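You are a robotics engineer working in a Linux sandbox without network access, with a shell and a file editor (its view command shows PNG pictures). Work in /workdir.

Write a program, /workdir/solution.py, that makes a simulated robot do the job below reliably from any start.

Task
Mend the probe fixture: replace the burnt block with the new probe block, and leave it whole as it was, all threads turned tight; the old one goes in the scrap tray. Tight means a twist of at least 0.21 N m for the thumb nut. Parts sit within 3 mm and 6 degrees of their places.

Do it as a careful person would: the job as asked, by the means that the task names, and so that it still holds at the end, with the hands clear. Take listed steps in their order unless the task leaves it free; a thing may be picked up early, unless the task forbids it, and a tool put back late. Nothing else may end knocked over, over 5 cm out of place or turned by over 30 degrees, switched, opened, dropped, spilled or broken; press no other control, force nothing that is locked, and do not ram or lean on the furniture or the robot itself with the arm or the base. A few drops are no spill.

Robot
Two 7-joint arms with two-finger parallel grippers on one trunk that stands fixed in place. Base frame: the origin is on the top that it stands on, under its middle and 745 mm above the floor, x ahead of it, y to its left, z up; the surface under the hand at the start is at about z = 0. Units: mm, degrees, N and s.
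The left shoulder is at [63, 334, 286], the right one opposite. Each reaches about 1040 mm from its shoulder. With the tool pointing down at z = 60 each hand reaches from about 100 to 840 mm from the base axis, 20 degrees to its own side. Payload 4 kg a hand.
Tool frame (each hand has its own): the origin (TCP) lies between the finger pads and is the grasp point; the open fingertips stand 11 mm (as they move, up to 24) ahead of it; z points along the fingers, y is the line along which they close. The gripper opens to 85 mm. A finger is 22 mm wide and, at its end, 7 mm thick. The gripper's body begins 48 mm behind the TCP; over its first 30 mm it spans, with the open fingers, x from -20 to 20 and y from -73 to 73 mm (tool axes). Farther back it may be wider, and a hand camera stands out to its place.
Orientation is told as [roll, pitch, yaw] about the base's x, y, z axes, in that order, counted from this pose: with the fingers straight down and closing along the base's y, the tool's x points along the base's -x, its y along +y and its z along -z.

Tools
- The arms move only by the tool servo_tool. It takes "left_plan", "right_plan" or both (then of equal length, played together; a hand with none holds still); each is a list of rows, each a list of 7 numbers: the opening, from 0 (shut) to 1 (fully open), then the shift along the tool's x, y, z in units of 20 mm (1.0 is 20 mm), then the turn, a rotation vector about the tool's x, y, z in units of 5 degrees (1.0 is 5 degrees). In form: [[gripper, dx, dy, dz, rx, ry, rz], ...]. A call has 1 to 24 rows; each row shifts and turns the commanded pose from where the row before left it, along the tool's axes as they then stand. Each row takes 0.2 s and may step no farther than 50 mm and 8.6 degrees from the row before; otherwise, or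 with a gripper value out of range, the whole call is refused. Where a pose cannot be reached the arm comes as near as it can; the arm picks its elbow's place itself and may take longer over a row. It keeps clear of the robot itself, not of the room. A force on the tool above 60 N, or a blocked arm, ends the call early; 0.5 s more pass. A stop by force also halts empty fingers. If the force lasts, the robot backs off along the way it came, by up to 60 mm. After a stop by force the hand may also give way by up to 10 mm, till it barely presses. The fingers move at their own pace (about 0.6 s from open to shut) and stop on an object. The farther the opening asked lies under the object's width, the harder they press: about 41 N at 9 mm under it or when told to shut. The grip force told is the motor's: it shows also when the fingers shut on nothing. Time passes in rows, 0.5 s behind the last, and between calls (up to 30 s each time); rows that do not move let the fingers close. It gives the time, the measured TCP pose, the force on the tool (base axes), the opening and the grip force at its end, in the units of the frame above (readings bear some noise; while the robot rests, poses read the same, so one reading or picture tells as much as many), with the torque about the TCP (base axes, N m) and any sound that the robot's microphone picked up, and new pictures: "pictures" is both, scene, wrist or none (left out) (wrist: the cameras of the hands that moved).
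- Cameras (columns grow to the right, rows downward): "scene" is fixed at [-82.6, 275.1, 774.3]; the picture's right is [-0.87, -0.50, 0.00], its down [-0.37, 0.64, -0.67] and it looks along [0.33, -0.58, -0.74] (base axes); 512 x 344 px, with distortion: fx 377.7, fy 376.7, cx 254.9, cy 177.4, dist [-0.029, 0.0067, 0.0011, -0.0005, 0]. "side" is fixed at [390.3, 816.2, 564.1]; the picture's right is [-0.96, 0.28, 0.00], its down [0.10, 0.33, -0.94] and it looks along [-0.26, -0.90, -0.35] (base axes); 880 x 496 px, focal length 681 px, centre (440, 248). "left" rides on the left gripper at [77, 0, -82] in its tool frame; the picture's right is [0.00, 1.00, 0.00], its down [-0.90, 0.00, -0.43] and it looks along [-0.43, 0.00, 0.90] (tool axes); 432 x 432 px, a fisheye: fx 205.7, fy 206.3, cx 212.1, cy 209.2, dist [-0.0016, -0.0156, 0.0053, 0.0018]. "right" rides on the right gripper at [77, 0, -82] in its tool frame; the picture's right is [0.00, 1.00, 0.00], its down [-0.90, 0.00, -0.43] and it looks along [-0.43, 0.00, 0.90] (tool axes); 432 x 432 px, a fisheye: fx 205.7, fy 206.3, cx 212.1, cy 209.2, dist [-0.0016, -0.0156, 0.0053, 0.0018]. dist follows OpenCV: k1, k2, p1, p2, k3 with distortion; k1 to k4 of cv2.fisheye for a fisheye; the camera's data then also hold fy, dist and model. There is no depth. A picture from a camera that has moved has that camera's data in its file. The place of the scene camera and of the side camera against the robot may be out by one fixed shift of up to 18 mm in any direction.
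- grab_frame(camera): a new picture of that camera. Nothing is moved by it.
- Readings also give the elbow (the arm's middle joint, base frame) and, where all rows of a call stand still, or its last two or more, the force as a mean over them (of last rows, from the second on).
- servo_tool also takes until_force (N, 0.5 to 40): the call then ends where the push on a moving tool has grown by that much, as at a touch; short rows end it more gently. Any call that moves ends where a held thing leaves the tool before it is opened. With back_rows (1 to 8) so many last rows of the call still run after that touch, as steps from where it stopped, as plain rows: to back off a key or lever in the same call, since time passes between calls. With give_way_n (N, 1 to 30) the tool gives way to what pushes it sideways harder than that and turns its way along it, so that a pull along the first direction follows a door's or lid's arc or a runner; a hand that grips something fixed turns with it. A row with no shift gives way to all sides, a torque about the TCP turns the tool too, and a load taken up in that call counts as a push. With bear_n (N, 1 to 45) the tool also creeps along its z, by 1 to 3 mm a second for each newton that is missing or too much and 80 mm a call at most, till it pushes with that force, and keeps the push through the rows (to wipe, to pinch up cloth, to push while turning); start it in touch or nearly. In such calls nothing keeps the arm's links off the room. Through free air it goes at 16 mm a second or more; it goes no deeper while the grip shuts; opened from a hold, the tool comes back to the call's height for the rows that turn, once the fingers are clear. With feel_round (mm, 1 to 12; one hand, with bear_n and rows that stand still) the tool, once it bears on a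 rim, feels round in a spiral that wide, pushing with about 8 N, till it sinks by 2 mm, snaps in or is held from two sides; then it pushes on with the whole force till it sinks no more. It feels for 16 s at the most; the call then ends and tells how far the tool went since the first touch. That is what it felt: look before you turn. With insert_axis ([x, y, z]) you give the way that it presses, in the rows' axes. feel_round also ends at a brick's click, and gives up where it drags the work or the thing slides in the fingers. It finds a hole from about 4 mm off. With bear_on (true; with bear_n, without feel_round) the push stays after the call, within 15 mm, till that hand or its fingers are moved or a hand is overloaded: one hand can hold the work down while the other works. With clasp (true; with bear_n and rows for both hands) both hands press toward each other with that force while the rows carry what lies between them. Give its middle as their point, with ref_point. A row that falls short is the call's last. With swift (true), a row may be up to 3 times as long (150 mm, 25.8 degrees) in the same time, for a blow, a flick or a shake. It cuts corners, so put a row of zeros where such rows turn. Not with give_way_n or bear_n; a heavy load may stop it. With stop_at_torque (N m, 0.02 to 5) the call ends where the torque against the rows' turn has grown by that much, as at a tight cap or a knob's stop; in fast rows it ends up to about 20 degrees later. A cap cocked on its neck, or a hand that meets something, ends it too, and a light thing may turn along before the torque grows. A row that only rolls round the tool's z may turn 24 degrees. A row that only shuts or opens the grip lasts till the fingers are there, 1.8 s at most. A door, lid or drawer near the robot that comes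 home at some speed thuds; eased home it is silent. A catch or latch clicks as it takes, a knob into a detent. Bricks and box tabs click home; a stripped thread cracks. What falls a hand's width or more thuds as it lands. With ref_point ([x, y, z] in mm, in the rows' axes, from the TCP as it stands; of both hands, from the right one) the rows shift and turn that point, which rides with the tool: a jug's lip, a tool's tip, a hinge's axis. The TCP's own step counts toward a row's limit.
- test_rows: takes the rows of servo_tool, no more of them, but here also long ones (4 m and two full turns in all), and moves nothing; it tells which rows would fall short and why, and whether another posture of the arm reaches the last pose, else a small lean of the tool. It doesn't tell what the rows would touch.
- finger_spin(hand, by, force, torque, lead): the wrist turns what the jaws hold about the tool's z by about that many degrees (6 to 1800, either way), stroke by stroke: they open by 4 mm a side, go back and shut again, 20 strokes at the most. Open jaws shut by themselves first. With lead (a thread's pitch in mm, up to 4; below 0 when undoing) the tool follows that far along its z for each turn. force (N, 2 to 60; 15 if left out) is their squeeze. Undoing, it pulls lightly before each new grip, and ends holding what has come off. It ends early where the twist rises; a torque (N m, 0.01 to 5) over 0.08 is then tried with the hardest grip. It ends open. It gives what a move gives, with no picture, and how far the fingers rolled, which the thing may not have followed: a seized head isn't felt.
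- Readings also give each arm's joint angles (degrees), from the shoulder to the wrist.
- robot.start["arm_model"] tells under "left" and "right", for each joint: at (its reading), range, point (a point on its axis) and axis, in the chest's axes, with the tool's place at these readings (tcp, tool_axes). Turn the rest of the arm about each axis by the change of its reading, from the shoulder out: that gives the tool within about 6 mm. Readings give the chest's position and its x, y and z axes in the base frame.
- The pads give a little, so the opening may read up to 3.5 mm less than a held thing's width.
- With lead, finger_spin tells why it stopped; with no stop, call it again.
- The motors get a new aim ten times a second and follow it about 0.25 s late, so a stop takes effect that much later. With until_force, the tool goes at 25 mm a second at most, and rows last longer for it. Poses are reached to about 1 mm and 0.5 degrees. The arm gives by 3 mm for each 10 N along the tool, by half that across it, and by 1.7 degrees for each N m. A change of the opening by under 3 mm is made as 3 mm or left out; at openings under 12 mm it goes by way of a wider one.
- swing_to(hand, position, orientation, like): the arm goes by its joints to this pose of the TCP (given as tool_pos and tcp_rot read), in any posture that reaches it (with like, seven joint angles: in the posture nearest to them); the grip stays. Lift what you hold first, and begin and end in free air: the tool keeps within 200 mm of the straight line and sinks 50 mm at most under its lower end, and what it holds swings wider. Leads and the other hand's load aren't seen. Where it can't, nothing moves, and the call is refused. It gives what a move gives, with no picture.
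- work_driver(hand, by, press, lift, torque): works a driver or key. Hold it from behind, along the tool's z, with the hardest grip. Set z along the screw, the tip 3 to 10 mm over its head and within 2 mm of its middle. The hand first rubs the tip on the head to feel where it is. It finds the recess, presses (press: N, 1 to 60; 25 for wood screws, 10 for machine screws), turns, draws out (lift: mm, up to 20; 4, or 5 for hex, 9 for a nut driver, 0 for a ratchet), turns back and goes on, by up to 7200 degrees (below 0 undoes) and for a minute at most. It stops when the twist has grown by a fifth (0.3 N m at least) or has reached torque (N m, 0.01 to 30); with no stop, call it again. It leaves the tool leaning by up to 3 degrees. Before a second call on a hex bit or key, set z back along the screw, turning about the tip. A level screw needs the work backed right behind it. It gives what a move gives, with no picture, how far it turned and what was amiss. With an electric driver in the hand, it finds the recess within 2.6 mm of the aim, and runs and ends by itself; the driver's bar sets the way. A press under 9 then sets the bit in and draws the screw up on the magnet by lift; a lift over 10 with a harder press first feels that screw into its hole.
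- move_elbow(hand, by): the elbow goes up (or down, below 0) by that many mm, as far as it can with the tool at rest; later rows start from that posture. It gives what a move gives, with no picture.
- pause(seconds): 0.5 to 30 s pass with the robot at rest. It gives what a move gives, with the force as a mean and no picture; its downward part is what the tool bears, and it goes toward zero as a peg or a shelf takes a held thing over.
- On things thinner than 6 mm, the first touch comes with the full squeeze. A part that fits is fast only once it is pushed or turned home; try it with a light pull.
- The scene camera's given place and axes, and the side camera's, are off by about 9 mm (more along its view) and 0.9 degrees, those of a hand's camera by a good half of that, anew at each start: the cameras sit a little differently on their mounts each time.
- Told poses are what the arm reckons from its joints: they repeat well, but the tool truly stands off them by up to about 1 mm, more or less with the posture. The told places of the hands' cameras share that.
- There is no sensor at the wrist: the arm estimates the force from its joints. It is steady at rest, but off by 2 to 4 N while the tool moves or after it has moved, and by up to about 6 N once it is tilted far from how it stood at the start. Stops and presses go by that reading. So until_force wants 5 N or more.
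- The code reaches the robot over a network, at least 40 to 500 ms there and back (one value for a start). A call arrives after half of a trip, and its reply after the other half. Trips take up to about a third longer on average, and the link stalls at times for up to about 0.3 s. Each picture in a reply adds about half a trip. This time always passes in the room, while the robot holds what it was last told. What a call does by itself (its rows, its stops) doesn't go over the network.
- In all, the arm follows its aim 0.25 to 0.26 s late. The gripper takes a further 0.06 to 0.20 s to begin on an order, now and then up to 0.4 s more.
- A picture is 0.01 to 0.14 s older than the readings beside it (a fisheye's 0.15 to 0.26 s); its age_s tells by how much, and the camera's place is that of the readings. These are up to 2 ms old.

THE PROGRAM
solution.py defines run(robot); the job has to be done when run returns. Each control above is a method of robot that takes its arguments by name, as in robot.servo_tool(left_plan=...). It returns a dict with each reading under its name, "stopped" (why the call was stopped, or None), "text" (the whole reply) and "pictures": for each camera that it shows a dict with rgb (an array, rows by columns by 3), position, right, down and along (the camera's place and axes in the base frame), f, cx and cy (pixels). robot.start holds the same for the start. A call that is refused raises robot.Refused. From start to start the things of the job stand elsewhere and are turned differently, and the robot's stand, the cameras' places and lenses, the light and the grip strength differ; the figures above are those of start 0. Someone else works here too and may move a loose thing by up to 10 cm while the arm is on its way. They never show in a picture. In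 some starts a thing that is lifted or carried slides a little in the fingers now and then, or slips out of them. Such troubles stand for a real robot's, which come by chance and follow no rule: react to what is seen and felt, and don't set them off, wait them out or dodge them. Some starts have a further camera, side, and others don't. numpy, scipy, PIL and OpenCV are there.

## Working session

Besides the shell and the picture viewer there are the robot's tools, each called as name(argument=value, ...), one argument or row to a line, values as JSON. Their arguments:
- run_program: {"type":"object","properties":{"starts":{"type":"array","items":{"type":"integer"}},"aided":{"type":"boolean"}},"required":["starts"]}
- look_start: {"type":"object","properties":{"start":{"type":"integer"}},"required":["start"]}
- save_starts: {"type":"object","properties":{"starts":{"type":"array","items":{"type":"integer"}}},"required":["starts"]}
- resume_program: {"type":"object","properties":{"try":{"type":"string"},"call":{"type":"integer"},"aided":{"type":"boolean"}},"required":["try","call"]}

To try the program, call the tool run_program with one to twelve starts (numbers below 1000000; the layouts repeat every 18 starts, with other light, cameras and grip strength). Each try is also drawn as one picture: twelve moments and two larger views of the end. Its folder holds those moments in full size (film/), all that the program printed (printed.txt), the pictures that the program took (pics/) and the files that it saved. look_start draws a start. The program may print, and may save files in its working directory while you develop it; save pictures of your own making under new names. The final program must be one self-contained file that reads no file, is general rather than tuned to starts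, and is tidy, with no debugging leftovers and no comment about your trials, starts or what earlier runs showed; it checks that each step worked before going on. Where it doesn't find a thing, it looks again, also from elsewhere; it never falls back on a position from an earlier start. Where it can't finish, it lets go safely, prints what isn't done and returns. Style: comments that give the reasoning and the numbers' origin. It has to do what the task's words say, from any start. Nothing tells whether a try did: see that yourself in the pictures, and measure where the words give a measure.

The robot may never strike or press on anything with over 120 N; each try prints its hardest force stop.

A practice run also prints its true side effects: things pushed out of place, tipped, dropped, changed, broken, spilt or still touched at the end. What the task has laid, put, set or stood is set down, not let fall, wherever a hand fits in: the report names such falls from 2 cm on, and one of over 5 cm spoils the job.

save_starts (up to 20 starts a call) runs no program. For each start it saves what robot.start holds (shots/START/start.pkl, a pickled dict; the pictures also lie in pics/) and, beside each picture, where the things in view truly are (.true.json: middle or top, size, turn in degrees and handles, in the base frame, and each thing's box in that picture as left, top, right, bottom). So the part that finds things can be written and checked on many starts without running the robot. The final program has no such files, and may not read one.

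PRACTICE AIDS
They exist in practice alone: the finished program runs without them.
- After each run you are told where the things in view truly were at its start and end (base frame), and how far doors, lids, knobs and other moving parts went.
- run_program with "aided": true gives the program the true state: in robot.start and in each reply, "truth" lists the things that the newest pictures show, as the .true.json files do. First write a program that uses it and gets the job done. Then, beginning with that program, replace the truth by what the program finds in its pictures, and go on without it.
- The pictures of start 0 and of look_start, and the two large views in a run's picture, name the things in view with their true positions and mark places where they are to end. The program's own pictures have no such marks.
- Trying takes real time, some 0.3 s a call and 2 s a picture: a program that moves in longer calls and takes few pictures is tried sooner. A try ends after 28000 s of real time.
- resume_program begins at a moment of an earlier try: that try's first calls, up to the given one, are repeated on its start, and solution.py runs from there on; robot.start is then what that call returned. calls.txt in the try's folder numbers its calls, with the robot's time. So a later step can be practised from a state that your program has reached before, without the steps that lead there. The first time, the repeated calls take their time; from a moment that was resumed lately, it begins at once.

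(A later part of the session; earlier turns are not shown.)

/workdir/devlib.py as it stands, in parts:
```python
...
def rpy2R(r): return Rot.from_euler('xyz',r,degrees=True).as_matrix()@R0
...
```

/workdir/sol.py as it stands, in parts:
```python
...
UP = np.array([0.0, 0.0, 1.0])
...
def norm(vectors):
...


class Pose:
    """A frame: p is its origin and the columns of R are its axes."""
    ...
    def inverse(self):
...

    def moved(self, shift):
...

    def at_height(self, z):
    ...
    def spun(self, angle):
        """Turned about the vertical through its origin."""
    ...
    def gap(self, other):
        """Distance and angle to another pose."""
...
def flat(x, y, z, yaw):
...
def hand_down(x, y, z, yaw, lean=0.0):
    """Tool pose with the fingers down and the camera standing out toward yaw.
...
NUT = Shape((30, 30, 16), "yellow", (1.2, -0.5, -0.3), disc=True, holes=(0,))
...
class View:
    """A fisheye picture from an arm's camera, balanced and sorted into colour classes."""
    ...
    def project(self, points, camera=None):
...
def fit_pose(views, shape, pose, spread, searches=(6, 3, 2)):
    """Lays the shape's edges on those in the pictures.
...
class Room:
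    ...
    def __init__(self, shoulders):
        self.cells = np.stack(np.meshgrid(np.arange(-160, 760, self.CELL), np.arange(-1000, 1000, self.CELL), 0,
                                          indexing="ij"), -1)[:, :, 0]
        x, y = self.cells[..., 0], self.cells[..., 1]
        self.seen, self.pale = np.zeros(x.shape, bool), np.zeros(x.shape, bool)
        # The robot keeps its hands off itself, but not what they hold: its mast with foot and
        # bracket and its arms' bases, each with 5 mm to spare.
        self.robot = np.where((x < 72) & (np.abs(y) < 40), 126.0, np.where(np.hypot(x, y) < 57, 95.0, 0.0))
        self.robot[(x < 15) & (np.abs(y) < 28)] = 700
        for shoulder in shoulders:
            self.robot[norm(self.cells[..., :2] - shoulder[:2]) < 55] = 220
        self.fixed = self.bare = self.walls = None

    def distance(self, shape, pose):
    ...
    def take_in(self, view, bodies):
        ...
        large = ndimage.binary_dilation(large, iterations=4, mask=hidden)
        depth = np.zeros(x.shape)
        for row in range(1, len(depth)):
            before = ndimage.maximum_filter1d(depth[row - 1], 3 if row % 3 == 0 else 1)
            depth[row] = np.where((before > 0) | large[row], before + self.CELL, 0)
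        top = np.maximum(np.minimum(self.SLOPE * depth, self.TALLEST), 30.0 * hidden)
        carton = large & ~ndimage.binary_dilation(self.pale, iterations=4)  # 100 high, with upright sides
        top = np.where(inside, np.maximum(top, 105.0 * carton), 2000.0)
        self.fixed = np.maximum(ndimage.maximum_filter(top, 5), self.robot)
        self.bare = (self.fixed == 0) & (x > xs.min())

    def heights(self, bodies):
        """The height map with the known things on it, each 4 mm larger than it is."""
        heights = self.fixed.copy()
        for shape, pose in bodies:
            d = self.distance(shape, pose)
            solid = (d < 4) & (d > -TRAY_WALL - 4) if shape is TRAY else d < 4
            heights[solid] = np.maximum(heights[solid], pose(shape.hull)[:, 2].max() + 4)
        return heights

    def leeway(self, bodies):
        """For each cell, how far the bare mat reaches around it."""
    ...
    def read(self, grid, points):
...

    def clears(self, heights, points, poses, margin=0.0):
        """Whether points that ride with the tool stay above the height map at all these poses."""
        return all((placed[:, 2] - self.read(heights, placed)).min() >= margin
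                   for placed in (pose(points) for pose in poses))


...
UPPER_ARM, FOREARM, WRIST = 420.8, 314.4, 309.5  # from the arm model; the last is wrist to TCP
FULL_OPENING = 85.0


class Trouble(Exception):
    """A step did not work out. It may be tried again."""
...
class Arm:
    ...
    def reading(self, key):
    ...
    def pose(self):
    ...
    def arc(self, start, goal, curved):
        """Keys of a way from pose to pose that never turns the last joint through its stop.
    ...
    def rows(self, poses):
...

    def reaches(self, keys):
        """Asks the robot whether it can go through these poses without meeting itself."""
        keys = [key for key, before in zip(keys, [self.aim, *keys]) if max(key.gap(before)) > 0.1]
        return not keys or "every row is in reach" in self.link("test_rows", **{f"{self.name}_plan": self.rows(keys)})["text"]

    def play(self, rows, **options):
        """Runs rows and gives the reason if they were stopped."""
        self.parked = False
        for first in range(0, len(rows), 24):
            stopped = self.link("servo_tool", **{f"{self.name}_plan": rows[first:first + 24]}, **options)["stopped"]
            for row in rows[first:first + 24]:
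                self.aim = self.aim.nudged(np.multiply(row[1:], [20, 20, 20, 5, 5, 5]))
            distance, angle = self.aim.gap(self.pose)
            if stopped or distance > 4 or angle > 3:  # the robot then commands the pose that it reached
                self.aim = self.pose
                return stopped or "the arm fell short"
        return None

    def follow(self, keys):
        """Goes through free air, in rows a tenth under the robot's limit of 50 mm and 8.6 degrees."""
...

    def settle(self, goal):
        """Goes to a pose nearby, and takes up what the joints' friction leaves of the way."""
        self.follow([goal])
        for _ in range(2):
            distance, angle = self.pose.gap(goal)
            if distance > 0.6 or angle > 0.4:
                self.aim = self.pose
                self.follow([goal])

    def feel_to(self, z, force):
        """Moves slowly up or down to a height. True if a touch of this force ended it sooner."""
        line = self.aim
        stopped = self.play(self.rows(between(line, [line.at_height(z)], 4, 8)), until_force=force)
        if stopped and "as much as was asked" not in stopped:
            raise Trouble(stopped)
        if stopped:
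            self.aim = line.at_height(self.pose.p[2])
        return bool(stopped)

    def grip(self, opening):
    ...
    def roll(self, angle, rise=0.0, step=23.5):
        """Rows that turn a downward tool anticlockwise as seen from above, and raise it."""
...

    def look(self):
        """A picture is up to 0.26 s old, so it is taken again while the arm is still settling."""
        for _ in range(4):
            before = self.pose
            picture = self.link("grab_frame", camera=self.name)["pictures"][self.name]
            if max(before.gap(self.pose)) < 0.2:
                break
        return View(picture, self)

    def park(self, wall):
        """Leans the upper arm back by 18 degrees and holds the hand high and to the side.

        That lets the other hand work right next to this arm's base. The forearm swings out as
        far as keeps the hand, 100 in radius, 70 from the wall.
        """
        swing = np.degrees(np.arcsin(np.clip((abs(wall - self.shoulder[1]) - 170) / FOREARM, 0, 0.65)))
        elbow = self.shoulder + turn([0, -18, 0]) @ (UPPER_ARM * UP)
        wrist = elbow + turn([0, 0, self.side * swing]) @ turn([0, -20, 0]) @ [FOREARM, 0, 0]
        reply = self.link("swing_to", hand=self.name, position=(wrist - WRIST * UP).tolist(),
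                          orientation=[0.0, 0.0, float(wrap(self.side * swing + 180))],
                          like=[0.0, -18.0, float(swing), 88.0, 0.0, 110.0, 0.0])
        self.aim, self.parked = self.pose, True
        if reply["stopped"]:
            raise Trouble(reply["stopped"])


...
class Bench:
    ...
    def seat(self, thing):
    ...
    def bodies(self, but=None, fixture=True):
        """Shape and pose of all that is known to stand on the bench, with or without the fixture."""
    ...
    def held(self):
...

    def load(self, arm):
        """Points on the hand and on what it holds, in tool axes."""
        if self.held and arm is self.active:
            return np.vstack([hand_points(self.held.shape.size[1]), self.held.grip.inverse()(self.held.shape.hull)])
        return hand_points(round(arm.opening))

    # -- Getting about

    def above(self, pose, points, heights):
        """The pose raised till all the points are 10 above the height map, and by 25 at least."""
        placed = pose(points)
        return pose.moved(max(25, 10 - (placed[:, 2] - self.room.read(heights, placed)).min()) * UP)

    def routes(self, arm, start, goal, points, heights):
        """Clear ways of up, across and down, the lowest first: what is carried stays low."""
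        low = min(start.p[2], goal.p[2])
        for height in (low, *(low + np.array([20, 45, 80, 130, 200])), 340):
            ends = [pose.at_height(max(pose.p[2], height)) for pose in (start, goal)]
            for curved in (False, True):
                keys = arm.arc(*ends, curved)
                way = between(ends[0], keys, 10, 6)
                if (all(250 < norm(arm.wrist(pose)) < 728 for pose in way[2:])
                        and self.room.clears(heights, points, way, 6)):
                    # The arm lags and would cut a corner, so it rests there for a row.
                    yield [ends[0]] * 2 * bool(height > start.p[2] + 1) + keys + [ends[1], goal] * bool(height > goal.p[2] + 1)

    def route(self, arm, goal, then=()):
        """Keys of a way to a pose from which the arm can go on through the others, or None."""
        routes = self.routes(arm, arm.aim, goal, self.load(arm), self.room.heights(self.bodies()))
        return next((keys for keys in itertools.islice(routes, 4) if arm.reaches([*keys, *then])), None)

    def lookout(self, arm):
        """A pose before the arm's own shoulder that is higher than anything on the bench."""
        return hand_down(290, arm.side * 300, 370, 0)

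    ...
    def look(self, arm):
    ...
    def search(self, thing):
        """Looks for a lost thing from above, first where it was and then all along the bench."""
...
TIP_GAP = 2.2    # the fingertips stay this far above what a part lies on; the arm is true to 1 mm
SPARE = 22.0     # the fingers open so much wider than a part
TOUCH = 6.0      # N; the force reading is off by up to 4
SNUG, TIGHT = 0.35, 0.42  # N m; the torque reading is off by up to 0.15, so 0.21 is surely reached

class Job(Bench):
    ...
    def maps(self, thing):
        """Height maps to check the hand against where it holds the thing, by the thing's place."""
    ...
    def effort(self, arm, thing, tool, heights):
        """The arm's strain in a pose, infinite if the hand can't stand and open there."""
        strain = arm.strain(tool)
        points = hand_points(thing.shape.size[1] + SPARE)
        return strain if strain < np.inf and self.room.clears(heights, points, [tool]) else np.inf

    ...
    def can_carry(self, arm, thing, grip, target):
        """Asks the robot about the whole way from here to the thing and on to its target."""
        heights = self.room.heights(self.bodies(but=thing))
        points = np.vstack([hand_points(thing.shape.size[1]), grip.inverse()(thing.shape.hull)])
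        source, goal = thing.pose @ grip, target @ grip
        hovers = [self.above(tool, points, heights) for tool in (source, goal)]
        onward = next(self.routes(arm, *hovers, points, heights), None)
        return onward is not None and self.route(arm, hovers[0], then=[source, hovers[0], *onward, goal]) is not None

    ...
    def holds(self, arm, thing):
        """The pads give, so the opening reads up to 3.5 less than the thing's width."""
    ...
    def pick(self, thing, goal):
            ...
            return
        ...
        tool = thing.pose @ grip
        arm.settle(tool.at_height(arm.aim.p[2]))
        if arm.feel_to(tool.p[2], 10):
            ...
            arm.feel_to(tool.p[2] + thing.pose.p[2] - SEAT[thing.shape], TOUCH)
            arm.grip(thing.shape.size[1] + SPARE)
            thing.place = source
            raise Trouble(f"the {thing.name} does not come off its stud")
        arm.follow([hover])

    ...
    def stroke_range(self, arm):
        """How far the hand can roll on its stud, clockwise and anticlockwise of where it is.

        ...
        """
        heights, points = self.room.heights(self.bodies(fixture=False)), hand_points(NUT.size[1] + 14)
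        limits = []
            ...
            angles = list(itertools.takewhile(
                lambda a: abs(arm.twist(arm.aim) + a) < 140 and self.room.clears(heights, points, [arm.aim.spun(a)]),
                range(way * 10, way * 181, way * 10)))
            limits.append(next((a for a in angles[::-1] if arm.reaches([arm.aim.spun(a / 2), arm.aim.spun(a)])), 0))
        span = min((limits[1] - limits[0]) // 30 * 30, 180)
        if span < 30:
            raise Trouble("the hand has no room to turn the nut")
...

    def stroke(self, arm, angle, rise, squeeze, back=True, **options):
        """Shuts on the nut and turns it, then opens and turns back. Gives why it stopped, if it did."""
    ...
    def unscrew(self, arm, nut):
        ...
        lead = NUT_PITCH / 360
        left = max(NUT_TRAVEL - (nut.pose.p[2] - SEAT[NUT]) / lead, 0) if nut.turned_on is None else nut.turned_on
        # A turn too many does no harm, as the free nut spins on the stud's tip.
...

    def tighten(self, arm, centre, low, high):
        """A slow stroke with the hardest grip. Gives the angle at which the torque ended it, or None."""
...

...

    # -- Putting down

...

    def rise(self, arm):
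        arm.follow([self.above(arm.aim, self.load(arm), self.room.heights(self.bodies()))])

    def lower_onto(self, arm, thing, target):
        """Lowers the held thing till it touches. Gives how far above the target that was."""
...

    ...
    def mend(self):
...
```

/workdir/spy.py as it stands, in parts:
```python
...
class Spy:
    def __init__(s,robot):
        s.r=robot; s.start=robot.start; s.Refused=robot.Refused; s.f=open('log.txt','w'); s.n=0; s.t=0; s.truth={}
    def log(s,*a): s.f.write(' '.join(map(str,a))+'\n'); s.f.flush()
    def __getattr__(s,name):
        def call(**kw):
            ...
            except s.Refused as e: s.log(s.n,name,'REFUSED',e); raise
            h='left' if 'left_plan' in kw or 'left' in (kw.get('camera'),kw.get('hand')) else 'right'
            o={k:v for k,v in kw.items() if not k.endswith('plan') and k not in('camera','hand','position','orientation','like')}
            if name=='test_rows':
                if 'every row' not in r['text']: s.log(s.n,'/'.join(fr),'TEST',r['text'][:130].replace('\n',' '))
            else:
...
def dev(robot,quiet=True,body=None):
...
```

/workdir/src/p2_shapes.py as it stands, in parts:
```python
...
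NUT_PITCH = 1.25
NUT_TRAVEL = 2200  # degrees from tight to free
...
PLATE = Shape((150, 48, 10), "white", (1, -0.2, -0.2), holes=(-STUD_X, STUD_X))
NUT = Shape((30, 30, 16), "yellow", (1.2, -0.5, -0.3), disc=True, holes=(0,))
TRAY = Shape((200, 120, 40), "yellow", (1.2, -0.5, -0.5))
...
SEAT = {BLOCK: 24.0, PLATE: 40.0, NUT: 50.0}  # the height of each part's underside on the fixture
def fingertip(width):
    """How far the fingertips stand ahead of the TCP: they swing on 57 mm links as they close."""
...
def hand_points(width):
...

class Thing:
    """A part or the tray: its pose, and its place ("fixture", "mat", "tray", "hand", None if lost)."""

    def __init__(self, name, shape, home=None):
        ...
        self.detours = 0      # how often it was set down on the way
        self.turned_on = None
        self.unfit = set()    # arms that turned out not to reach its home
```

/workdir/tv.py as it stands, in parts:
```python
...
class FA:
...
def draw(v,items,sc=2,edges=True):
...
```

resume_program(
  try="013_start4",
  call=195,
  aided=true,
)

```text
start 4: the program ran to its end; ended at 532 s after 11 calls; force stops 0; side effects: pf block is still touched; picture: runs/014_start4/film.png
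truly, at the start (base frame, mm): probe block middle [250.0, 361.0, 15.0], turned -3.0 degrees; guide plate middle [177.0, 135.0, 45.0], turned -90.0 degrees; thumb nut middle [177.0, 197.0, 58.0], turned -90.0 degrees; thumb nut middle [177.0, 73.0, 58.0], turned -90.0 degrees; burnt block middle [177.0, 135.0, 39.0], turned -90.0 degrees; scrap tray top [118.0, -132.0, 4.0], turned -93.0 degrees; leaflet middle [467.0, 78.0, 133.0], turned -102.0 degrees; small probe carton middle [547.0, 555.0, 50.0], turned -86.0 degrees; scrap tray middle [118.0, -132.0, 20.0], turned -93.0 degrees
truly, at the end (base frame, mm): probe block middle [176.0, 136.0, 39.0], turned 90.0 degrees; guide plate middle [176.0, 135.0, 45.0], turned -90.0 degrees; thumb nut middle [48.0, 137.0, 8.0], turned -100.0 degrees; thumb nut middle [177.0, 73.0, 58.0], turned 149.0 degrees; burnt block middle [118.0, -122.0, 19.0], turned -93.0 degrees; scrap tray top [118.0, -132.0, 4.0], turned -93.0 degrees; scrap tray middle [118.0, -132.0, 20.0], turned -93.0 degrees; leaflet middle [467.0, 78.0, 133.0], turned -102.0 degrees
s 446.6 [178.9, 73.4, 75.3] -15.7 Tz 0.07 w 41.6 None [([177.0, 73.0, 58.0], -174.0)]
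[{'name': 'thumb nut', 'centre': [48.0, 137.0, 8.0], 'size': [30.0, 30.0, 16.0], 'yaw': -100.0, 'tilt': 0, 'foot_top_z': [0.0, 16.0]}, {'name': 'thumb nut', 'centre': [177.0, 73.0, 58.0], 'size': [30.0, 30.0, 16.0], 'yaw': -174.0, 'tilt': 0, 'foot_top_z': [50.0, 66.0]}] ['probe block', 'guide plate', 'thumb nut', 'thumb nut', 'burnt block', 'scrap tray', 'scrap tray', 'leaflet']
0.3 459.6 [178.2, 72.4, 76.4] -15.1 Tz 0.09 w 44.5 the twist at the wrist rose to the torque asked for [([177.0, 73.0, 58.0], -178.0)]
['time: 459.6', 'fingers rolled: 0.0', 'strokes: 2', 'stopped: the twist at the wrist rose to the torque asked for']
0.3 471.3 [177.6, 72.9, 76.5] -17.9 Tz 0.02 w 44.5 the twist at the wrist rose to the torque asked for [([177.0, 73.0, 58.0], -179.0)]
['time: 471.3', 'fingers rolled: 1.0', 'strokes: 2', 'stopped: the twist at the wrist rose to the torque asked for']
0.3 482.6 [177.6, 72.5, 76.5] -18.2 Tz 0.0 w 44.5 the twist at the wrist rose to the torque asked for [([177.0, 73.0, 58.0], -179.0)]
0.4 503.3 [177.7, 71.9, 74.8] -78.4 Tz -0.05 w 43.9 the twist at the wrist rose to the torque asked for [([177.0, 73.0, 58.0], 180.0)]
0.4 531.9 [177.1, 72.8, 75.2] 151.2 Tz 0.14 w 43.6 None [([177.0, 73.0, 58.0], 149.0)]
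```

```bash
cd /workdir && cat > solution.py <<'E'
import numpy as np
def run(robot):
    def st(r):
        g=robot.grab_frame(camera='right')
        n=[t for t in g.get('truth',[]) if t['name'].startswith('thumb') and 'centre' in t and t['centre'][1]<100 and t['centre'][0]>150]
        snd=[l for l in r['text'].split('\n') if 'sound' in l or 'hear' in l]
        return f"{r['right_tcp_rot'][2]:.1f}/{n[0]['yaw']:.0f}/{r['right_ft_torque'][2]:.2f}/{r['right_grip_width']:.1f}"+''.join(snd)
    S=lambda rows,**k: robot.servo_tool(right_plan=rows,**k)
    r=S([[0,0,0,0,0,0,0]]*3); print(st(r),r['right_grasp_force'])
    o=[]
    for i in range(6): r=S([[0,0,0,0,0,0,-1]]); o.append(st(r))
    print('undo',*o); o=[]
    for i in range(36): r=S([[0,0,0,0,0,0,.6]]); o.append(st(r))
    print('do',*o); o=[]
    r=S([[.5,0,0,0,0,0,0]]*3); print(st(r))
E
```

```text
(no output)
```

resume_program(
  try="013_start4",
  call=195,
  aided=true,
)

```text
start 4: the program ran to its end; ended at 490 s after 88 calls; force stops 0; side effects: none; picture: runs/015_start4/film.png
truly, at the start (base frame, mm): probe block middle [250.0, 361.0, 15.0], turned -3.0 degrees; guide plate middle [177.0, 135.0, 45.0], turned -90.0 degrees; thumb nut middle [177.0, 197.0, 58.0], turned -90.0 degrees; thumb nut middle [177.0, 73.0, 58.0], turned -90.0 degrees; burnt block middle [177.0, 135.0, 39.0], turned -90.0 degrees; scrap tray top [118.0, -132.0, 4.0], turned -93.0 degrees; leaflet middle [467.0, 78.0, 133.0], turned -102.0 degrees; small probe carton middle [547.0, 555.0, 50.0], turned -86.0 degrees; scrap tray middle [118.0, -132.0, 20.0], turned -93.0 degrees
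truly, at the end (base frame, mm): probe block middle [176.0, 136.0, 39.0], turned 90.0 degrees; guide plate middle [176.0, 135.0, 45.0], turned -90.0 degrees; thumb nut middle [48.0, 137.0, 8.0], turned -100.0 degrees; thumb nut middle [177.0, 73.0, 58.0], turned 178.0 degrees; burnt block middle [118.0, -122.0, 19.0], turned -93.0 degrees; scrap tray top [118.0, -132.0, 4.0], turned -93.0 degrees; scrap tray middle [118.0, -132.0, 20.0], turned -93.0 degrees; leaflet middle [467.0, 78.0, 133.0], turned -102.0 degrees
-15.8/-174/0.07/29.5 41.0
undo -11.2/-174/0.10/29.2 -6.7/-172/-0.26/28.8 -1.4/-167/-0.13/28.8 3.5/-162/-0.09/28.8 9.0/-157/-0.10/28.8 13.8/-152/0.09/28.8
do 11.2/-155/0.14/28.8 8.3/-157/0.12/28.8 5.6/-160/0.16/28.8 2.3/-163/0.13/28.8 -0.4/-166/0.10/28.8 -3.5/-168/0.27/28.8 -6.2/-170/0.36/28.8 -9.2/-173/0.55/29.2 -12.0/-175/0.64/29.2 -14.9/-177/0.56/29.2 -17.8/-179/0.53/29.2 -21.0/-179/0.51/29.5 -24.2/-179/0.48/29.5 -27.0/-179/0.35/30.1 -30.6/-179/0.28/30.1 -33.6/-179/0.17/29.5 -36.4/-179/0.22/29.5 -40.0/-179/0.04/29.2 -42.5/-179/0.23/29.2 -45.4/-180/0.39/28.8 -48.1/-180/0.53/29.2 -50.9/180/0.54/29.5 -53.8/180/0.44/29.5 -57.1/179/0.49/29.5 -60.2/179/0.31/30.1 -63.3/179/0.24/30.1 -66.4/179/0.16/29.5 -69.5/179/0.12/29.5 -72.7/179/0.03/29.2 -75.2/179/0.29/28.8 -78.1/179/0.27/29.2 -80.6/179/0.35/29.2 -83.8/179/0.48/29.5 -87.2/178/0.32/29.5 -90.3/178/0.26/30.1 -93.6/178/0.34/30.1
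-94.0/178/0.08/42.8
```

```bash
cd /workdir
grep -n "measure_grip" runs/013_start4/log.txt | cut -c1-60; cat > tn.py <<'E'
from tv import *
import sol
def loadv(run,n):
    c,r=pickle.load(open(f'runs/{run}/v{n:03d}.pkl','rb'))
    L=[l for l in open(f'runs/{run}/log.txt') if l.split()[0].isdigit() and int(l.split()[0])<=n and ' TEST ' not in l]
    h={'l':'left','r':'right'}[L[-1].split()[3]]
    import re
    l=[l for l in L if l.split()[3]==h[0] and 'None None' not in l][-1]
    m=re.search(r'(\[[-\d., ]+\]) (\[[-\d., ]+\]) F.* w ([\d.]+)',l)
    a=FA(h); a.pose=Pose(eval(m[1]),rpy2R(eval(m[2]))); a.width=float(m[3]); a.mount=pickle.load(open(f'runs/{run}/mount.pkl','rb'))[h]
    return View(c,a),r.get('truth',[])
if __name__=='__main__':
    ims=[]
    for n in map(int,sys.argv[2:]):
        v,T=loadv(sys.argv[1],n)
        t=min([t for t in T if t['name']=='thumb nut'],key=lambda t:norm(np.array(t['centre'])-v.tool.p))
        P=flat(*t['centre'][:2],t['centre'][2]-8,0); o=[]
        for con in((1.2,-.5,-.3),(1,0,-1.05),(1,.3,-1.4)):
            NUT.contrast=con
            p,ag=fit_pose([v],NUT,P.moved([1,-1,1]),[4,4,1.5,0,0,0]); o.append(f'{np.round(p.p-P.p,1)} {ag:.2f}')
        print(n,np.round(P.p-v.tool.p,1),*o)
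        NUT.contrast=(1,0,-1.05); im=draw(v,[(NUT,p)],4); u=(v.project(p.p+[0,0,16])*4).astype(int); ims.append(im[u[1]-150:u[1]+150,u[0]-150:u[0]+150])
    Image.fromarray(np.hstack(ims)).save('/tmp/a.png')
E
```

```text
41:51 134.1 set_aside/measure_grip/look r 0  None None F Non
73:85 239.7 set_aside/measure_grip/look r 0  None None F Non
92:104 263.5 set_aside/measure_grip/look r 0  None None F No
108:121 284.7 put_home/measure_grip/look r 0  None None F No
124:138 306.0 put_home/measure_grip/look r 0  None None F No
145:158 332.8 put_home/measure_grip/look r 0  None None F No
162:175 350.8 put_home/measure_grip/look r 0  None None F No
245:257 532.6 put_home/measure_grip/look r 0  None None F No
```

```bash
cd /workdir && python tn.py 013_start4 51 85 175 257 2>&1 | tail; grep -n "pick/look" runs/013_start4/log.txt | cut -c1-40 | tr '\n' ' '
```

```text
51 [  0.3  -0.5 -27.3] [ 0.5  0.2 -1.7] 1.00 [ 0.6  0.1 -2. ] 0.97 [ 0.6  0.2 -1.9] 0.94
85 [  0.2   0.1 -26.9] [-0.7 -0.  -1.6] 0.93 [-0.5 -0.1 -1.8] 0.83 [-0.6 -0.1 -1.8] 0.80
175 [ -1.4  -1.2 -25.5] [ 1.2  0.8 -0.1] 0.93 [ 1.2  0.6 -0.4] 0.93 [ 1.2  0.7 -0.3] 0.93
257 [ -0.8  -1.  -25.3] [1.2 2.9 1.9] 0.72 [ 1.2  1.  -1.5] 0.93 [ 1.2  1.  -1.6] 0.93
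20:27 43.6 pick/look/look r 0  None None 51:60 143.9 pick/look/look r 0  None Non 84:95 251.9 pick/look/look r 0  None Non 101:113 273.0 pick/look/look r 0  None N 117:130 296.5 pick/look/look r 0  None N 120:133 299.5 pick/look/look r 0  None N 138:150 324.0 pick/look/look r 0  None N 141:153 327.3 pick/look/look r 0  None N 155:167 342.5 pick/look/look r 0  None N 158:170 345.8 pick/look/look r 0  None N 236:247 522.6 pick/look/look r 0  None N 241:252 527.8 pick/look/look r 0  None N 
```

View /tmp/a.png

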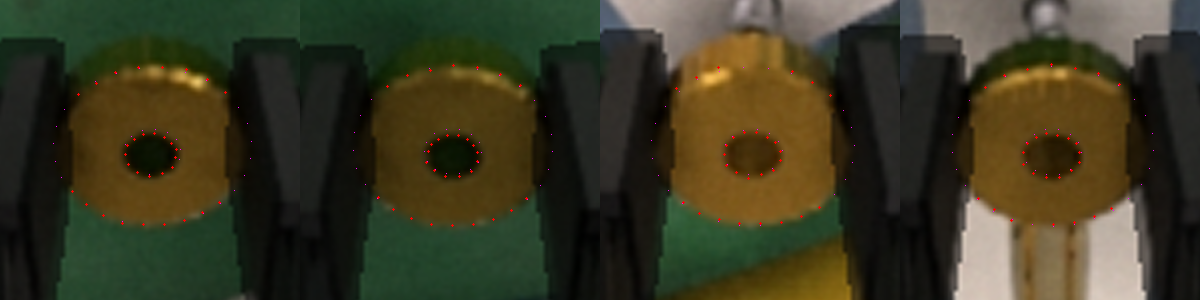

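```bash
cd /workdir && cat > ed.py <<'E'
import sys
def rep(f,a,b,n=1):
    p='/workdir/src/'+f; s=open(p).read()
    assert s.count(a)>=1,('missing',f,a[:70])
    assert n==0 or s.count(a)==n,('count',s.count(a),f,a[:70])
    open(p,'w').write(s.replace(a,b))
def cut(f,a,b,new):
    """replace from start of a up to (not including) b"""
    p='/workdir/src/'+f; s=open(p).read(); i=s.index(a); j=s.index(b,i+1) if b else len(s)
    open(p,'w').write(s[:i]+new+s[j:])
E
cat > /tmp/e1.py <<'E'
import sys; sys.path.insert(0,'/workdir')
from ed import *
rep('p2_shapes.py','"yellow", (1.2, -0.5, -0.3), disc','"yellow", (1, 0, -1.05), disc')
rep('p2_shapes.py','        self.turned_on = None\n','')
f='p4_room.py'
rep(f,'''        # The robot keeps its hands off itself, but not what they hold: its mast with foot and
        # bracket and its arms' bases, each with 5 mm to spare.
''','''        # The robot's mast with foot and bracket, and its arms' bases, each with 5 mm to spare.
''')
rep(f,'''        self.fixed = self.bare = self.walls = None
''','''        # It keeps its hands off itself, so for them its core will do; what they hold it doesn't see.
        self.core = ndimage.grey_erosion(self.robot, (13, 13))
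        self.fixed = self.bare = self.walls = None
''')
rep(f,'''np.maximum(ndimage.maximum_filter(top, 5), self.robot)
        self.bare = (self.fixed == 0) & (x > xs.min())''','''ndimage.maximum_filter(top, 5)
        self.bare = (self.fixed == 0) & (self.robot == 0) & (x > xs.min() + 25)  # well off the bench's edge''')
rep(f,'''"""The height map with the known things on it, each 4 mm larger than it is."""''','''"""Height maps for a hand and for what it holds, with these things, each 4 mm larger than it is."""''')
rep(f,'''        return heights

''','''        return np.maximum(heights, self.core), np.maximum(heights, self.robot)

''')
cut(f,'    def clears(',None,'''    def clearance(self, heights, load, pose):
        """How far a load is above the height maps. It is the hand's points and those of what it holds."""
        return min((pose(points)[:, 2] - self.read(grid, pose(points))).min() for grid, points in zip(heights, load))

    def clears(self, heights, load, poses, margin=0.0):
        return all(self.clearance(heights, load, pose) >= margin for pose in poses)
''')
f='p5_arm.py'
cut(f,'    def reaches(','    def play(','''    def test(self, keys):
        """What the robot says about going through these poses."""
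        keys = [key for key, before in zip(keys, [self.aim, *keys]) if max(key.gap(before)) > 0.1]
        return self.link("test_rows", **{f"{self.name}_plan": self.rows(keys)})["text"] if keys else IN_REACH

''')
rep(f,'FULL_OPENING = 85.0\n','FULL_OPENING = 85.0\nIN_REACH, OUT_OF_REACH = "every row is in reach", "no clear posture"  # the words of test_rows\n')
cut(f,'    def settle(','    def feel_to(','')
cut(f,'    def look(','    def park(','''    def look(self):
        return View(self.link("grab_frame", camera=self.name)["pictures"][self.name], self)

''')
f='p6_bench.py'
cut(f,'    def load(','    def routes(','''    def load(self, arm):
        if self.held and arm is self.active:
            return load_of(self.held.shape, self.held.grip)
        return [hand_points(round(arm.opening))]

    # -- Getting about

    def above(self, pose, load, heights, least=25):
        """The pose raised till the load is 10 above the height maps."""
        return pose.moved(max(least, 10 - self.room.clearance(heights, load, pose)) * UP)

''')
rep(f,'def routes(self, arm, start, goal, points, heights)','def routes(self, arm, start, goal, load, heights)')
rep(f,'self.room.clears(heights, points, way, 6)','self.room.clears(heights, load, way, 6)')
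cut(f,'        routes = self.routes(arm, arm.aim','    def lookout(','''        for keys in itertools.islice(self.routes(arm, arm.aim, goal, self.load(arm), self.room.heights(self.bodies())), 6):
            verdict = arm.test([*keys, *then])
            if IN_REACH in verdict:
                return keys
            if OUT_OF_REACH in verdict:  # said of the last pose, so no other way will do
                break
        return None

''')
rep('p2_shapes.py','class Thing:','''def load_of(shape, grip):
    """Points on the hand and on what it holds, in tool axes."""
    return [hand_points(shape.size[1]), grip.inverse()(shape.hull)]


class Thing:''')
f='p7_job.py'
rep(f,'''        points = hand_points(thing.shape.size[1] + SPARE)
        return strain if strain < np.inf and self.room.clears(heights, points, [tool]) else np.inf''','''        hand = [hand_points(thing.shape.size[1] + SPARE)]
        return strain if strain < np.inf and self.room.clears(heights, hand, [tool]) else np.inf''')
rep(f,'''        points = np.vstack([hand_points(thing.shape.size[1]), grip.inverse()(thing.shape.hull)])
        source, goal = thing.pose @ grip, target @ grip
        hovers = [self.above(tool, points, heights) for tool in (source, goal)]
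        onward = next(self.routes(arm, *hovers, points, heights), None)''','''        load, source, goal = load_of(thing.shape, grip), thing.pose @ grip, target @ grip
        hovers = [self.above(tool, load, heights) for tool in (source, goal)]
        onward = next(self.routes(arm, *hovers, load, heights), None)''')
rep(f,'arm.settle(tool.at_height(arm.aim.p[2]))','arm.follow([tool.at_height(arm.aim.p[2])])',2)
rep(f,'heights, points = self.room.heights(self.bodies(fixture=False)), hand_points(NUT.size[1] + 14)','heights, hand = self.room.heights(self.bodies(fixture=False)), [hand_points(NUT.size[1] + 14)]')
rep(f,'self.room.clears(heights, points, [arm.aim.spun(a)])','self.room.clears(heights, hand, [arm.aim.spun(a)])')
rep(f,'if arm.reaches([arm.aim.spun(a / 2), arm.aim.spun(a)])','if IN_REACH in arm.test([arm.aim.spun(a / 2), arm.aim.spun(a)])')
rep(f,'if span < 30:','if span < 60:')
rep(f,' / lead, 0) if nut.turned_on is None else nut.turned_on',' / lead, 0)')
rep(f,'SNUG, TIGHT = 0.35, 0.42  # N m; the torque reading is off by up to 0.15, so 0.21 is surely reached','SNUG, TIGHT = 0.35, 0.42  # N m; the torque reading is off by up to 0.19, so 0.21 is surely reached')
cut(f,'    def tighten(','    # -- Putting down','''    def tighten(self, arm):
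        """Turns the nut by small steps with the hardest grip. True once it is tight.

        At rest the torque reads steadily. A weak hand may slip before it reads enough; that shows
        as the nut's corners push the fingers apart, and takes well over the twist asked for.
        """
        arm.grip(0)
        narrowest = arm.width
        for _ in range(15):
            arm.play(arm.roll(-3))
            narrowest = min(narrowest, arm.width)
            if arm.reading("ft_torque")[2] >= TIGHT or arm.width > narrowest + 0.8:
                arm.play(arm.roll(-3))  # one step more for a margin
                return True
        return False

    def screw_on(self, arm, nut):
        """Turns the nut, which is held on its stud's tip, down and tight."""
        centre = hand_down(*arm.aim.p, arm.aim.yaw)
        arm.follow([centre])
        low, high = self.stroke_range(arm)
        arm.play(arm.roll(high))  # turning backward first lets it drop into the thread's start
        nut.pose, nut.place = self.seat(nut).moved(NUT_TRAVEL * NUT_PITCH / 360 * UP), "fixture"
        lowest = SEAT[NUT] + TIP_GAP + fingertip(NUT.size[1] - 1)
        turned, tight = 0, False
        while not tight:
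            if turned > 1.5 * NUT_TRAVEL:
                raise Trouble("the nut turns and turns without coming tight")
            sink = np.clip(arm.aim.p[2] - lowest, 0, (high - low) * NUT_PITCH / 360 + (turned < 300))
            stopped = self.stroke(arm, low - high, -sink, 7, stop_at_torque=SNUG)
            if stopped and "torque" not in stopped:
                raise Trouble(stopped)
            angle = (centre.yaw + high - arm.pose.yaw + 20) % 360 - 20
            turned += angle if stopped else high - low
            if stopped or turned > NUT_TRAVEL + 200:
                if stopped:  # a stop may also be the reading's noise; back by whole flats, and try it
                    arm.grip(NUT.size[1] + 11)
                    arm.play(arm.roll(angle // 30 * 30))
                tight = self.tighten(arm)
                print("turned", turned, tight)
                arm.grip(NUT.size[1] + 11)
                if not tight:
                    turned += 45
                    arm.follow(arm.arc(arm.aim, centre.spun(high).at_height(max(arm.aim.p[2], lowest)), False))
        if turned < NUT_TRAVEL - 450:
            raise Trouble(f"the nut jammed after {turned:.0f} degrees")
        nut.pose = self.seat(nut)

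''')
cut(f,'    def rise(','    def lower_onto(','''    def rise(self, arm, least=25):
        arm.follow([self.above(arm.aim, self.load(arm), self.room.heights(self.bodies()), least)])

''')
rep(f,'''            arm.grip(thing.shape.size[1] + SPARE)
        self.rise(arm)

    def bring''','''            arm.grip(thing.shape.size[1] + SPARE)
        self.rise(arm, least=0)

    def bring''')
E
python /tmp/e1.py && ./build.sh && python -c "import sol" && python - <<'E'
s=open('/workdir/spy.py').read()
s=s.replace("r['text'][:130]","r['text'][:260]")
s=s.replace("            h='left' if","            pickle.dump((name,r),s.rp); s.rp.flush()\n            h='left' if")
s=s.replace("s.truth={}","s.truth={}; s.rp=open('replies.pkl','wb'); pickle.dump(dict(robot.start),s.rp)")
s=s.replace("import sol\n","import shutil; shutil.copy('/workdir/sol.py','sol_used.py'); import sol\n")
open('/workdir/spy.py','w').write(s)
E
cat > replay.py <<'E'
import pickle,importlib.util,sys
class Stop(BaseException): pass
class Fake:
    class Refused(Exception): pass
    def __init__(s,run,upto):
        f=open(f'/workdir/runs/{run}/replies.pkl','rb'); s.start=pickle.load(f); s.R=[]; s.n=0; s.upto=upto; s.free=False
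        try:
            while True: s.R.append(pickle.load(f))
        except EOFError: pass
    def __getattr__(s,name):
        def call(**kw):
            if s.free and name=='test_rows': return dict(text='every row is in reach',stopped=None)
            if s.n>=s.upto or s.n>=len(s.R) or s.R[s.n][0]!=name: raise Stop(s.n,name)
            s.n+=1; return s.R[s.n-1][1]
        return call
def replay(run,upto,used=True,quiet=True):
    """runs the program on the logged replies; gives (module, job) as they stood before call upto+1"""
    sp=importlib.util.spec_from_file_location('m',f'/workdir/runs/{run}/sol_used.py' if used else '/workdir/sol.py'); m=importlib.util.module_from_spec(sp); sp.loader.exec_module(m)
    if quiet: m.print=lambda *a:None
    r=Fake(run,upto); j=m.Job(r)
    try: j.mend()
    except Stop as e:
        if e.args[0]<upto: print('diverged',e.args)
    except m.Trouble as t: print('trouble',t)
    r.free=True; m.print=print
    return m,j
E
cat > dev_solution.py <<'E'
import sys; sys.path.insert(0,'/workdir')
import spy
def run(robot): spy.dev(robot)
E
cp dev_solution.py solution.py; df -h /workdir | tail -1; du -sh runs; nproc
```

```text
/dev/vda        252G  1.8G   80G   3% /
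332M	runs
2
```

run_program(
  starts=[0,1,2,3,5,7,8,9],
  aided=true,
)

```text
start 0: the program ran to its end; ended at 436 s after 282 calls; force stops 0; side effects: none; picture: runs/016_start0/film.png
truly, at the start (base frame, mm): probe block middle [124.0, -62.0, 15.0], turned -50.0 degrees; guide plate middle [177.0, -265.0, 45.0], turned -90.0 degrees; thumb nut middle [177.0, -203.0, 58.0], turned -90.0 degrees; thumb nut middle [177.0, -327.0, 58.0], turned -90.0 degrees; burnt block middle [177.0, -265.0, 39.0], turned -90.0 degrees; scrap tray top [133.0, -581.0, 4.0], turned -98.0 degrees; leaflet middle [453.0, -293.0, 133.0], turned -104.0 degrees; small probe carton middle [547.0, 155.0, 50.0], turned -86.0 degrees; small pin carton middle [537.0, -765.0, 50.0], turned -89.0 degrees; scrap tray middle [133.0, -581.0, 20.0], turned -98.0 degrees
truly, at the end (base frame, mm): probe block middle [177.0, -265.0, 39.0], turned -90.0 degrees; guide plate middle [177.0, -265.0, 45.0], turned -90.0 degrees; thumb nut middle [63.0, -153.0, 8.0], turned -125.0 degrees; thumb nut middle [366.0, -93.0, 8.0], turned -155.0 degrees; burnt block middle [135.0, -581.0, 19.0], turned 82.0 degrees; scrap tray top [133.0, -581.0, 4.0], turned -98.0 degrees; leaflet middle [453.0, -293.0, 133.0], turned -104.0 degrees; small probe carton middle [547.0, 155.0, 50.0], turned -86.0 degrees
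[230] The thumb nut has been moved.
[252] The thumb nut has been moved.
[258] The thumb nut has been moved.
[276] Trouble with the thumb nut: no hand reaches the thumb nut.
[278] Trouble with the thumb nut: no hand reaches the thumb nut.
[280] Trouble with the thumb nut: no hand reaches the thumb nut.
[282] Not finished: the thumb nut could not be brought to the fixture.
sim 436.0 real 244

start 1: the program ran to its end; ended at 39 s after 66 calls; force stops 0; side effects: none; picture: runs/016_start1/film.png
truly, at the start (base frame, mm): probe block middle [152.0, 46.0, 15.0], turned 51.0 degrees; guide plate middle [177.0, -265.0, 45.0], turned -90.0 degrees; thumb nut middle [177.0, -203.0, 58.0], turned -90.0 degrees; thumb nut middle [177.0, -327.0, 58.0], turned -90.0 degrees; burnt block middle [177.0, -265.0, 39.0], turned -90.0 degrees; scrap tray top [129.0, -573.0, 4.0], turned -62.0 degrees; leaflet middle [371.0, -310.0, 133.0], turned -81.0 degrees; small probe carton middle [547.0, 155.0, 50.0], turned -86.0 degrees; small pin carton middle [537.0, -765.0, 50.0], turned -89.0 degrees
truly, at the end (base frame, mm): probe block middle [152.0, 46.0, 15.0], turned 51.0 degrees; guide plate middle [177.0, -265.0, 45.0], turned -90.0 degrees; thumb nut middle [177.0, -203.0, 58.0], turned -90.0 degrees; thumb nut middle [177.0, -327.0, 58.0], turned -90.0 degrees; burnt block middle [177.0, -265.0, 39.0], turned -90.0 degrees; scrap tray top [129.0, -573.0, 4.0], turned -62.0 degrees; leaflet middle [371.0, -310.0, 133.0], turned -81.0 degrees; scrap tray middle [129.0, -573.0, 20.0], turned -62.0 degrees
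[66] Not finished: the fixture can't be measured well enough.
sim 30.4 real 49

start 2: the program ran to its end; ended at 486 s after 732 calls; force stops 0; side effects: pf nut is still touched; picture: runs/016_start2/film.png
truly, at the start (base frame, mm): probe block middle [154.0, 152.0, 15.0], turned -4.0 degrees; guide plate middle [177.0, -165.0, 45.0], turned -90.0 degrees; thumb nut middle [177.0, -103.0, 58.0], turned -90.0 degrees; thumb nut middle [177.0, -227.0, 58.0], turned -90.0 degrees; burnt block middle [177.0, -165.0, 39.0], turned -90.0 degrees; scrap tray top [226.0, -447.0, 4.0], turned -59.0 degrees; leaflet middle [470.0, -124.0, 133.0], turned -94.0 degrees; small pin carton middle [537.0, -665.0, 50.0], turned -89.0 degrees; scrap tray middle [226.0, -447.0, 20.0], turned -59.0 degrees; small probe carton middle [547.0, 255.0, 50.0], turned -86.0 degrees
truly, at the end (base frame, mm): probe block middle [177.0, -164.0, 39.0], turned -90.0 degrees; guide plate middle [178.0, -164.0, 45.0], turned -90.0 degrees; thumb nut middle [107.0, 122.0, 15.0], turned -59.0 degrees; thumb nut middle [46.0, -169.0, 13.0], turned -134.0 degrees; burnt block middle [217.0, -431.0, 19.0], turned -59.0 degrees; scrap tray top [226.0, -447.0, 4.0], turned -59.0 degrees; scrap tray middle [226.0, -447.0, 20.0], turned -59.0 degrees; leaflet middle [470.0, -124.0, 133.0], turned -94.0 degrees
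[80] Trouble with the thumb nut: stopped in row 2 (left hand): the held thing left the tool; the commanded pose is now the measured one.
[116] Trouble with the guide plate: stopped in row 7 (left hand): the held thing left the tool; the commanded pose is now the measured one.
[133] The scrap tray has been moved.
[498] The thumb nut has been moved.
[633] The thumb nut has been moved.
[731] Trouble with the thumb nut: something lies where the thumb nut was to go.
[732] Not finished: the thumb nut could not be brought to the fixture.
sim 485.8 real 387

start 3: the program ran to its end; ended at 58 s after 63 calls; force stops 0; side effects: none; picture: runs/016_start3/film.png
truly, at the start (base frame, mm): probe block middle [94.0, -112.0, 15.0], turned 10.0 degrees; guide plate middle [177.0, -265.0, 45.0], turned -90.0 degrees; thumb nut middle [177.0, -203.0, 58.0], turned -90.0 degrees; thumb nut middle [177.0, -327.0, 58.0], turned -90.0 degrees; burnt block middle [177.0, -265.0, 39.0], turned -90.0 degrees; scrap tray top [117.0, -540.0, 4.0], turned -69.0 degrees; leaflet middle [404.0, -191.0, 133.0], turned -109.0 degrees; small probe carton middle [547.0, 155.0, 50.0], turned -86.0 degrees; small pin carton middle [537.0, -765.0, 50.0], turned -89.0 degrees
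truly, at the end (base frame, mm): probe block middle [94.0, -112.0, 15.0], turned 10.0 degrees; guide plate middle [177.0, -265.0, 45.0], turned -90.0 degrees; thumb nut middle [177.0, -203.0, 58.0], turned -90.0 degrees; thumb nut middle [177.0, -327.0, 58.0], turned -90.0 degrees; burnt block middle [177.0, -265.0, 39.0], turned -90.0 degrees; scrap tray top [117.0, -540.0, 4.0], turned -69.0 degrees; leaflet middle [404.0, -191.0, 133.0], turned -109.0 degrees; scrap tray middle [117.0, -540.0, 20.0], turned -69.0 degrees
[63] Not finished: the fixture can't be measured well enough.
sim 35.2 real 53

start 5: the program ran to its end; ended at 35 s after 68 calls; force stops 0; side effects: none; picture: runs/016_start5/film.png
truly, at the start (base frame, mm): probe block middle [161.0, -26.0, 15.0], turned -169.0 degrees; guide plate middle [177.0, -265.0, 45.0], turned -90.0 degrees; thumb nut middle [177.0, -203.0, 58.0], turned -90.0 degrees; thumb nut middle [177.0, -327.0, 58.0], turned -90.0 degrees; burnt block middle [177.0, -265.0, 39.0], turned -90.0 degrees; scrap tray top [162.0, -571.0, 4.0], turned -89.0 degrees; small probe carton middle [547.0, 155.0, 50.0], turned -86.0 degrees; leaflet middle [366.0, -341.0, 133.0], turned -85.0 degrees; small pin carton middle [537.0, -765.0, 50.0], turned -89.0 degrees; scrap tray middle [162.0, -571.0, 20.0], turned -89.0 degrees
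truly, at the end (base frame, mm): probe block middle [161.0, -26.0, 15.0], turned -169.0 degrees; guide plate middle [177.0, -265.0, 45.0], turned -90.0 degrees; thumb nut middle [177.0, -203.0, 58.0], turned -90.0 degrees; thumb nut middle [177.0, -327.0, 58.0], turned -90.0 degrees; burnt block middle [177.0, -265.0, 39.0], turned -90.0 degrees; scrap tray top [162.0, -571.0, 4.0], turned -89.0 degrees; leaflet middle [366.0, -341.0, 133.0], turned -85.0 degrees; scrap tray middle [162.0, -571.0, 20.0], turned -89.0 degrees
[68] Not finished: the fixture can't be measured well enough.
sim 28.4 real 48

start 7: the program ran to its end; ended at 31 s after 53 calls; force stops 0; side effects: none; picture: runs/016_start7/film.png
truly, at the start (base frame, mm): probe block middle [61.0, -188.0, 15.0], turned 51.0 degrees; guide plate middle [177.0, -265.0, 45.0], turned -90.0 degrees; thumb nut middle [177.0, -203.0, 58.0], turned -90.0 degrees; thumb nut middle [177.0, -327.0, 58.0], turned -90.0 degrees; burnt block middle [177.0, -265.0, 39.0], turned -90.0 degrees; scrap tray top [152.0, -532.0, 4.0], turned -67.0 degrees; small pin carton middle [537.0, -765.0, 50.0], turned -89.0 degrees; leaflet middle [386.0, -303.0, 133.0], turned -94.0 degrees; small probe carton middle [547.0, 155.0, 50.0], turned -86.0 degrees; scrap tray middle [152.0, -532.0, 20.0], turned -67.0 degrees
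truly, at the end (base frame, mm): probe block middle [61.0, -188.0, 15.0], turned 51.0 degrees; guide plate middle [177.0, -265.0, 45.0], turned -90.0 degrees; thumb nut middle [177.0, -203.0, 58.0], turned -90.0 degrees; thumb nut middle [177.0, -327.0, 58.0], turned -90.0 degrees; burnt block middle [177.0, -265.0, 39.0], turned -90.0 degrees; scrap tray top [152.0, -532.0, 4.0], turned -67.0 degrees; leaflet middle [386.0, -303.0, 133.0], turned -94.0 degrees; scrap tray middle [152.0, -532.0, 20.0], turned -67.0 degrees
[53] Not finished: the fixture can't be measured well enough.
sim 27.7 real 41

start 8: the program ran to its end; ended at 322 s after 147 calls; force stops 0; side effects: pf block is still touched; picture: runs/016_start8/film.png
truly, at the start (base frame, mm): probe block middle [46.0, 114.0, 15.0], turned -166.0 degrees; guide plate middle [177.0, -65.0, 45.0], turned -90.0 degrees; thumb nut middle [177.0, -3.0, 58.0], turned -90.0 degrees; thumb nut middle [177.0, -127.0, 58.0], turned -90.0 degrees; burnt block middle [177.0, -65.0, 39.0], turned -90.0 degrees; scrap tray top [197.0, -371.0, 4.0], turned -95.0 degrees; small pin carton middle [537.0, -565.0, 50.0], turned -89.0 degrees; leaflet middle [372.0, 10.0, 133.0], turned -73.0 degrees; scrap tray middle [197.0, -371.0, 20.0], turned -95.0 degrees
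truly, at the end (base frame, mm): probe block middle [45.0, 115.0, 40.0], turned -165.0 degrees; guide plate middle [175.0, -217.0, 5.0], turned 0.0 degrees; thumb nut middle [62.0, -185.0, 8.0], turned -146.0 degrees; thumb nut middle [62.0, -104.0, 8.0], turned -125.0 degrees; burnt block middle [198.0, -372.0, 19.0], turned -95.0 degrees; scrap tray top [197.0, -371.0, 4.0], turned -95.0 degrees; leaflet middle [372.0, 10.0, 133.0], turned -73.0 degrees
[132] Trouble with the probe block: there is no room to set the probe block down.
[133] Trouble with the probe block: there is no room to set the probe block down.
[134] Trouble with the probe block: there is no room to set the probe block down.
[144] Trouble with the probe block: there is no room to set the probe block down.
[145] Trouble with the probe block: there is no room to set the probe block down.
[146] Trouble with the probe block: there is no room to set the probe block down.
[147] Not finished: the probe block could not be brought to the fixture.
sim 322.4 real 173

start 9: the program ran to its end; ended at 510 s after 254 calls; force stops 0; side effects: none; picture: runs/016_start9/film.png
truly, at the start (base frame, mm): probe block middle [73.0, 166.0, 15.0], turned 47.0 degrees; guide plate middle [127.0, -15.0, 45.0], turned -90.0 degrees; thumb nut middle [127.0, 47.0, 58.0], turned -90.0 degrees; thumb nut middle [127.0, -77.0, 58.0], turned -90.0 degrees; burnt block middle [127.0, -15.0, 39.0], turned -90.0 degrees; scrap tray top [212.0, -315.0, 4.0], turned -103.0 degrees; small pin carton middle [487.0, -515.0, 50.0], turned -89.0 degrees; leaflet middle [346.0, 55.0, 133.0], turned -103.0 degrees; scrap tray middle [212.0, -315.0, 20.0], turned -103.0 degrees
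truly, at the end (base frame, mm): probe block middle [350.0, -282.0, 15.0], turned -75.0 degrees; guide plate middle [17.0, -217.0, 5.0], turned -135.0 degrees; thumb nut middle [113.0, -184.0, 8.0], turned -150.0 degrees; thumb nut middle [17.0, -136.0, 8.0], turned -142.0 degrees; burnt block middle [212.0, -315.0, 19.0], turned -103.0 degrees; scrap tray top [212.0, -315.0, 4.0], turned -103.0 degrees; scrap tray middle [212.0, -315.0, 20.0], turned -103.0 degrees; small pin carton middle [487.0, -515.0, 50.0], turned -89.0 degrees; leaflet middle [346.0, 55.0, 133.0], turned -103.0 degrees
[166] The probe block has been moved.
[213] The probe block has been moved.
[254] Not finished: the probe block could not be brought to the fixture.
sim 509.8 real 256
```

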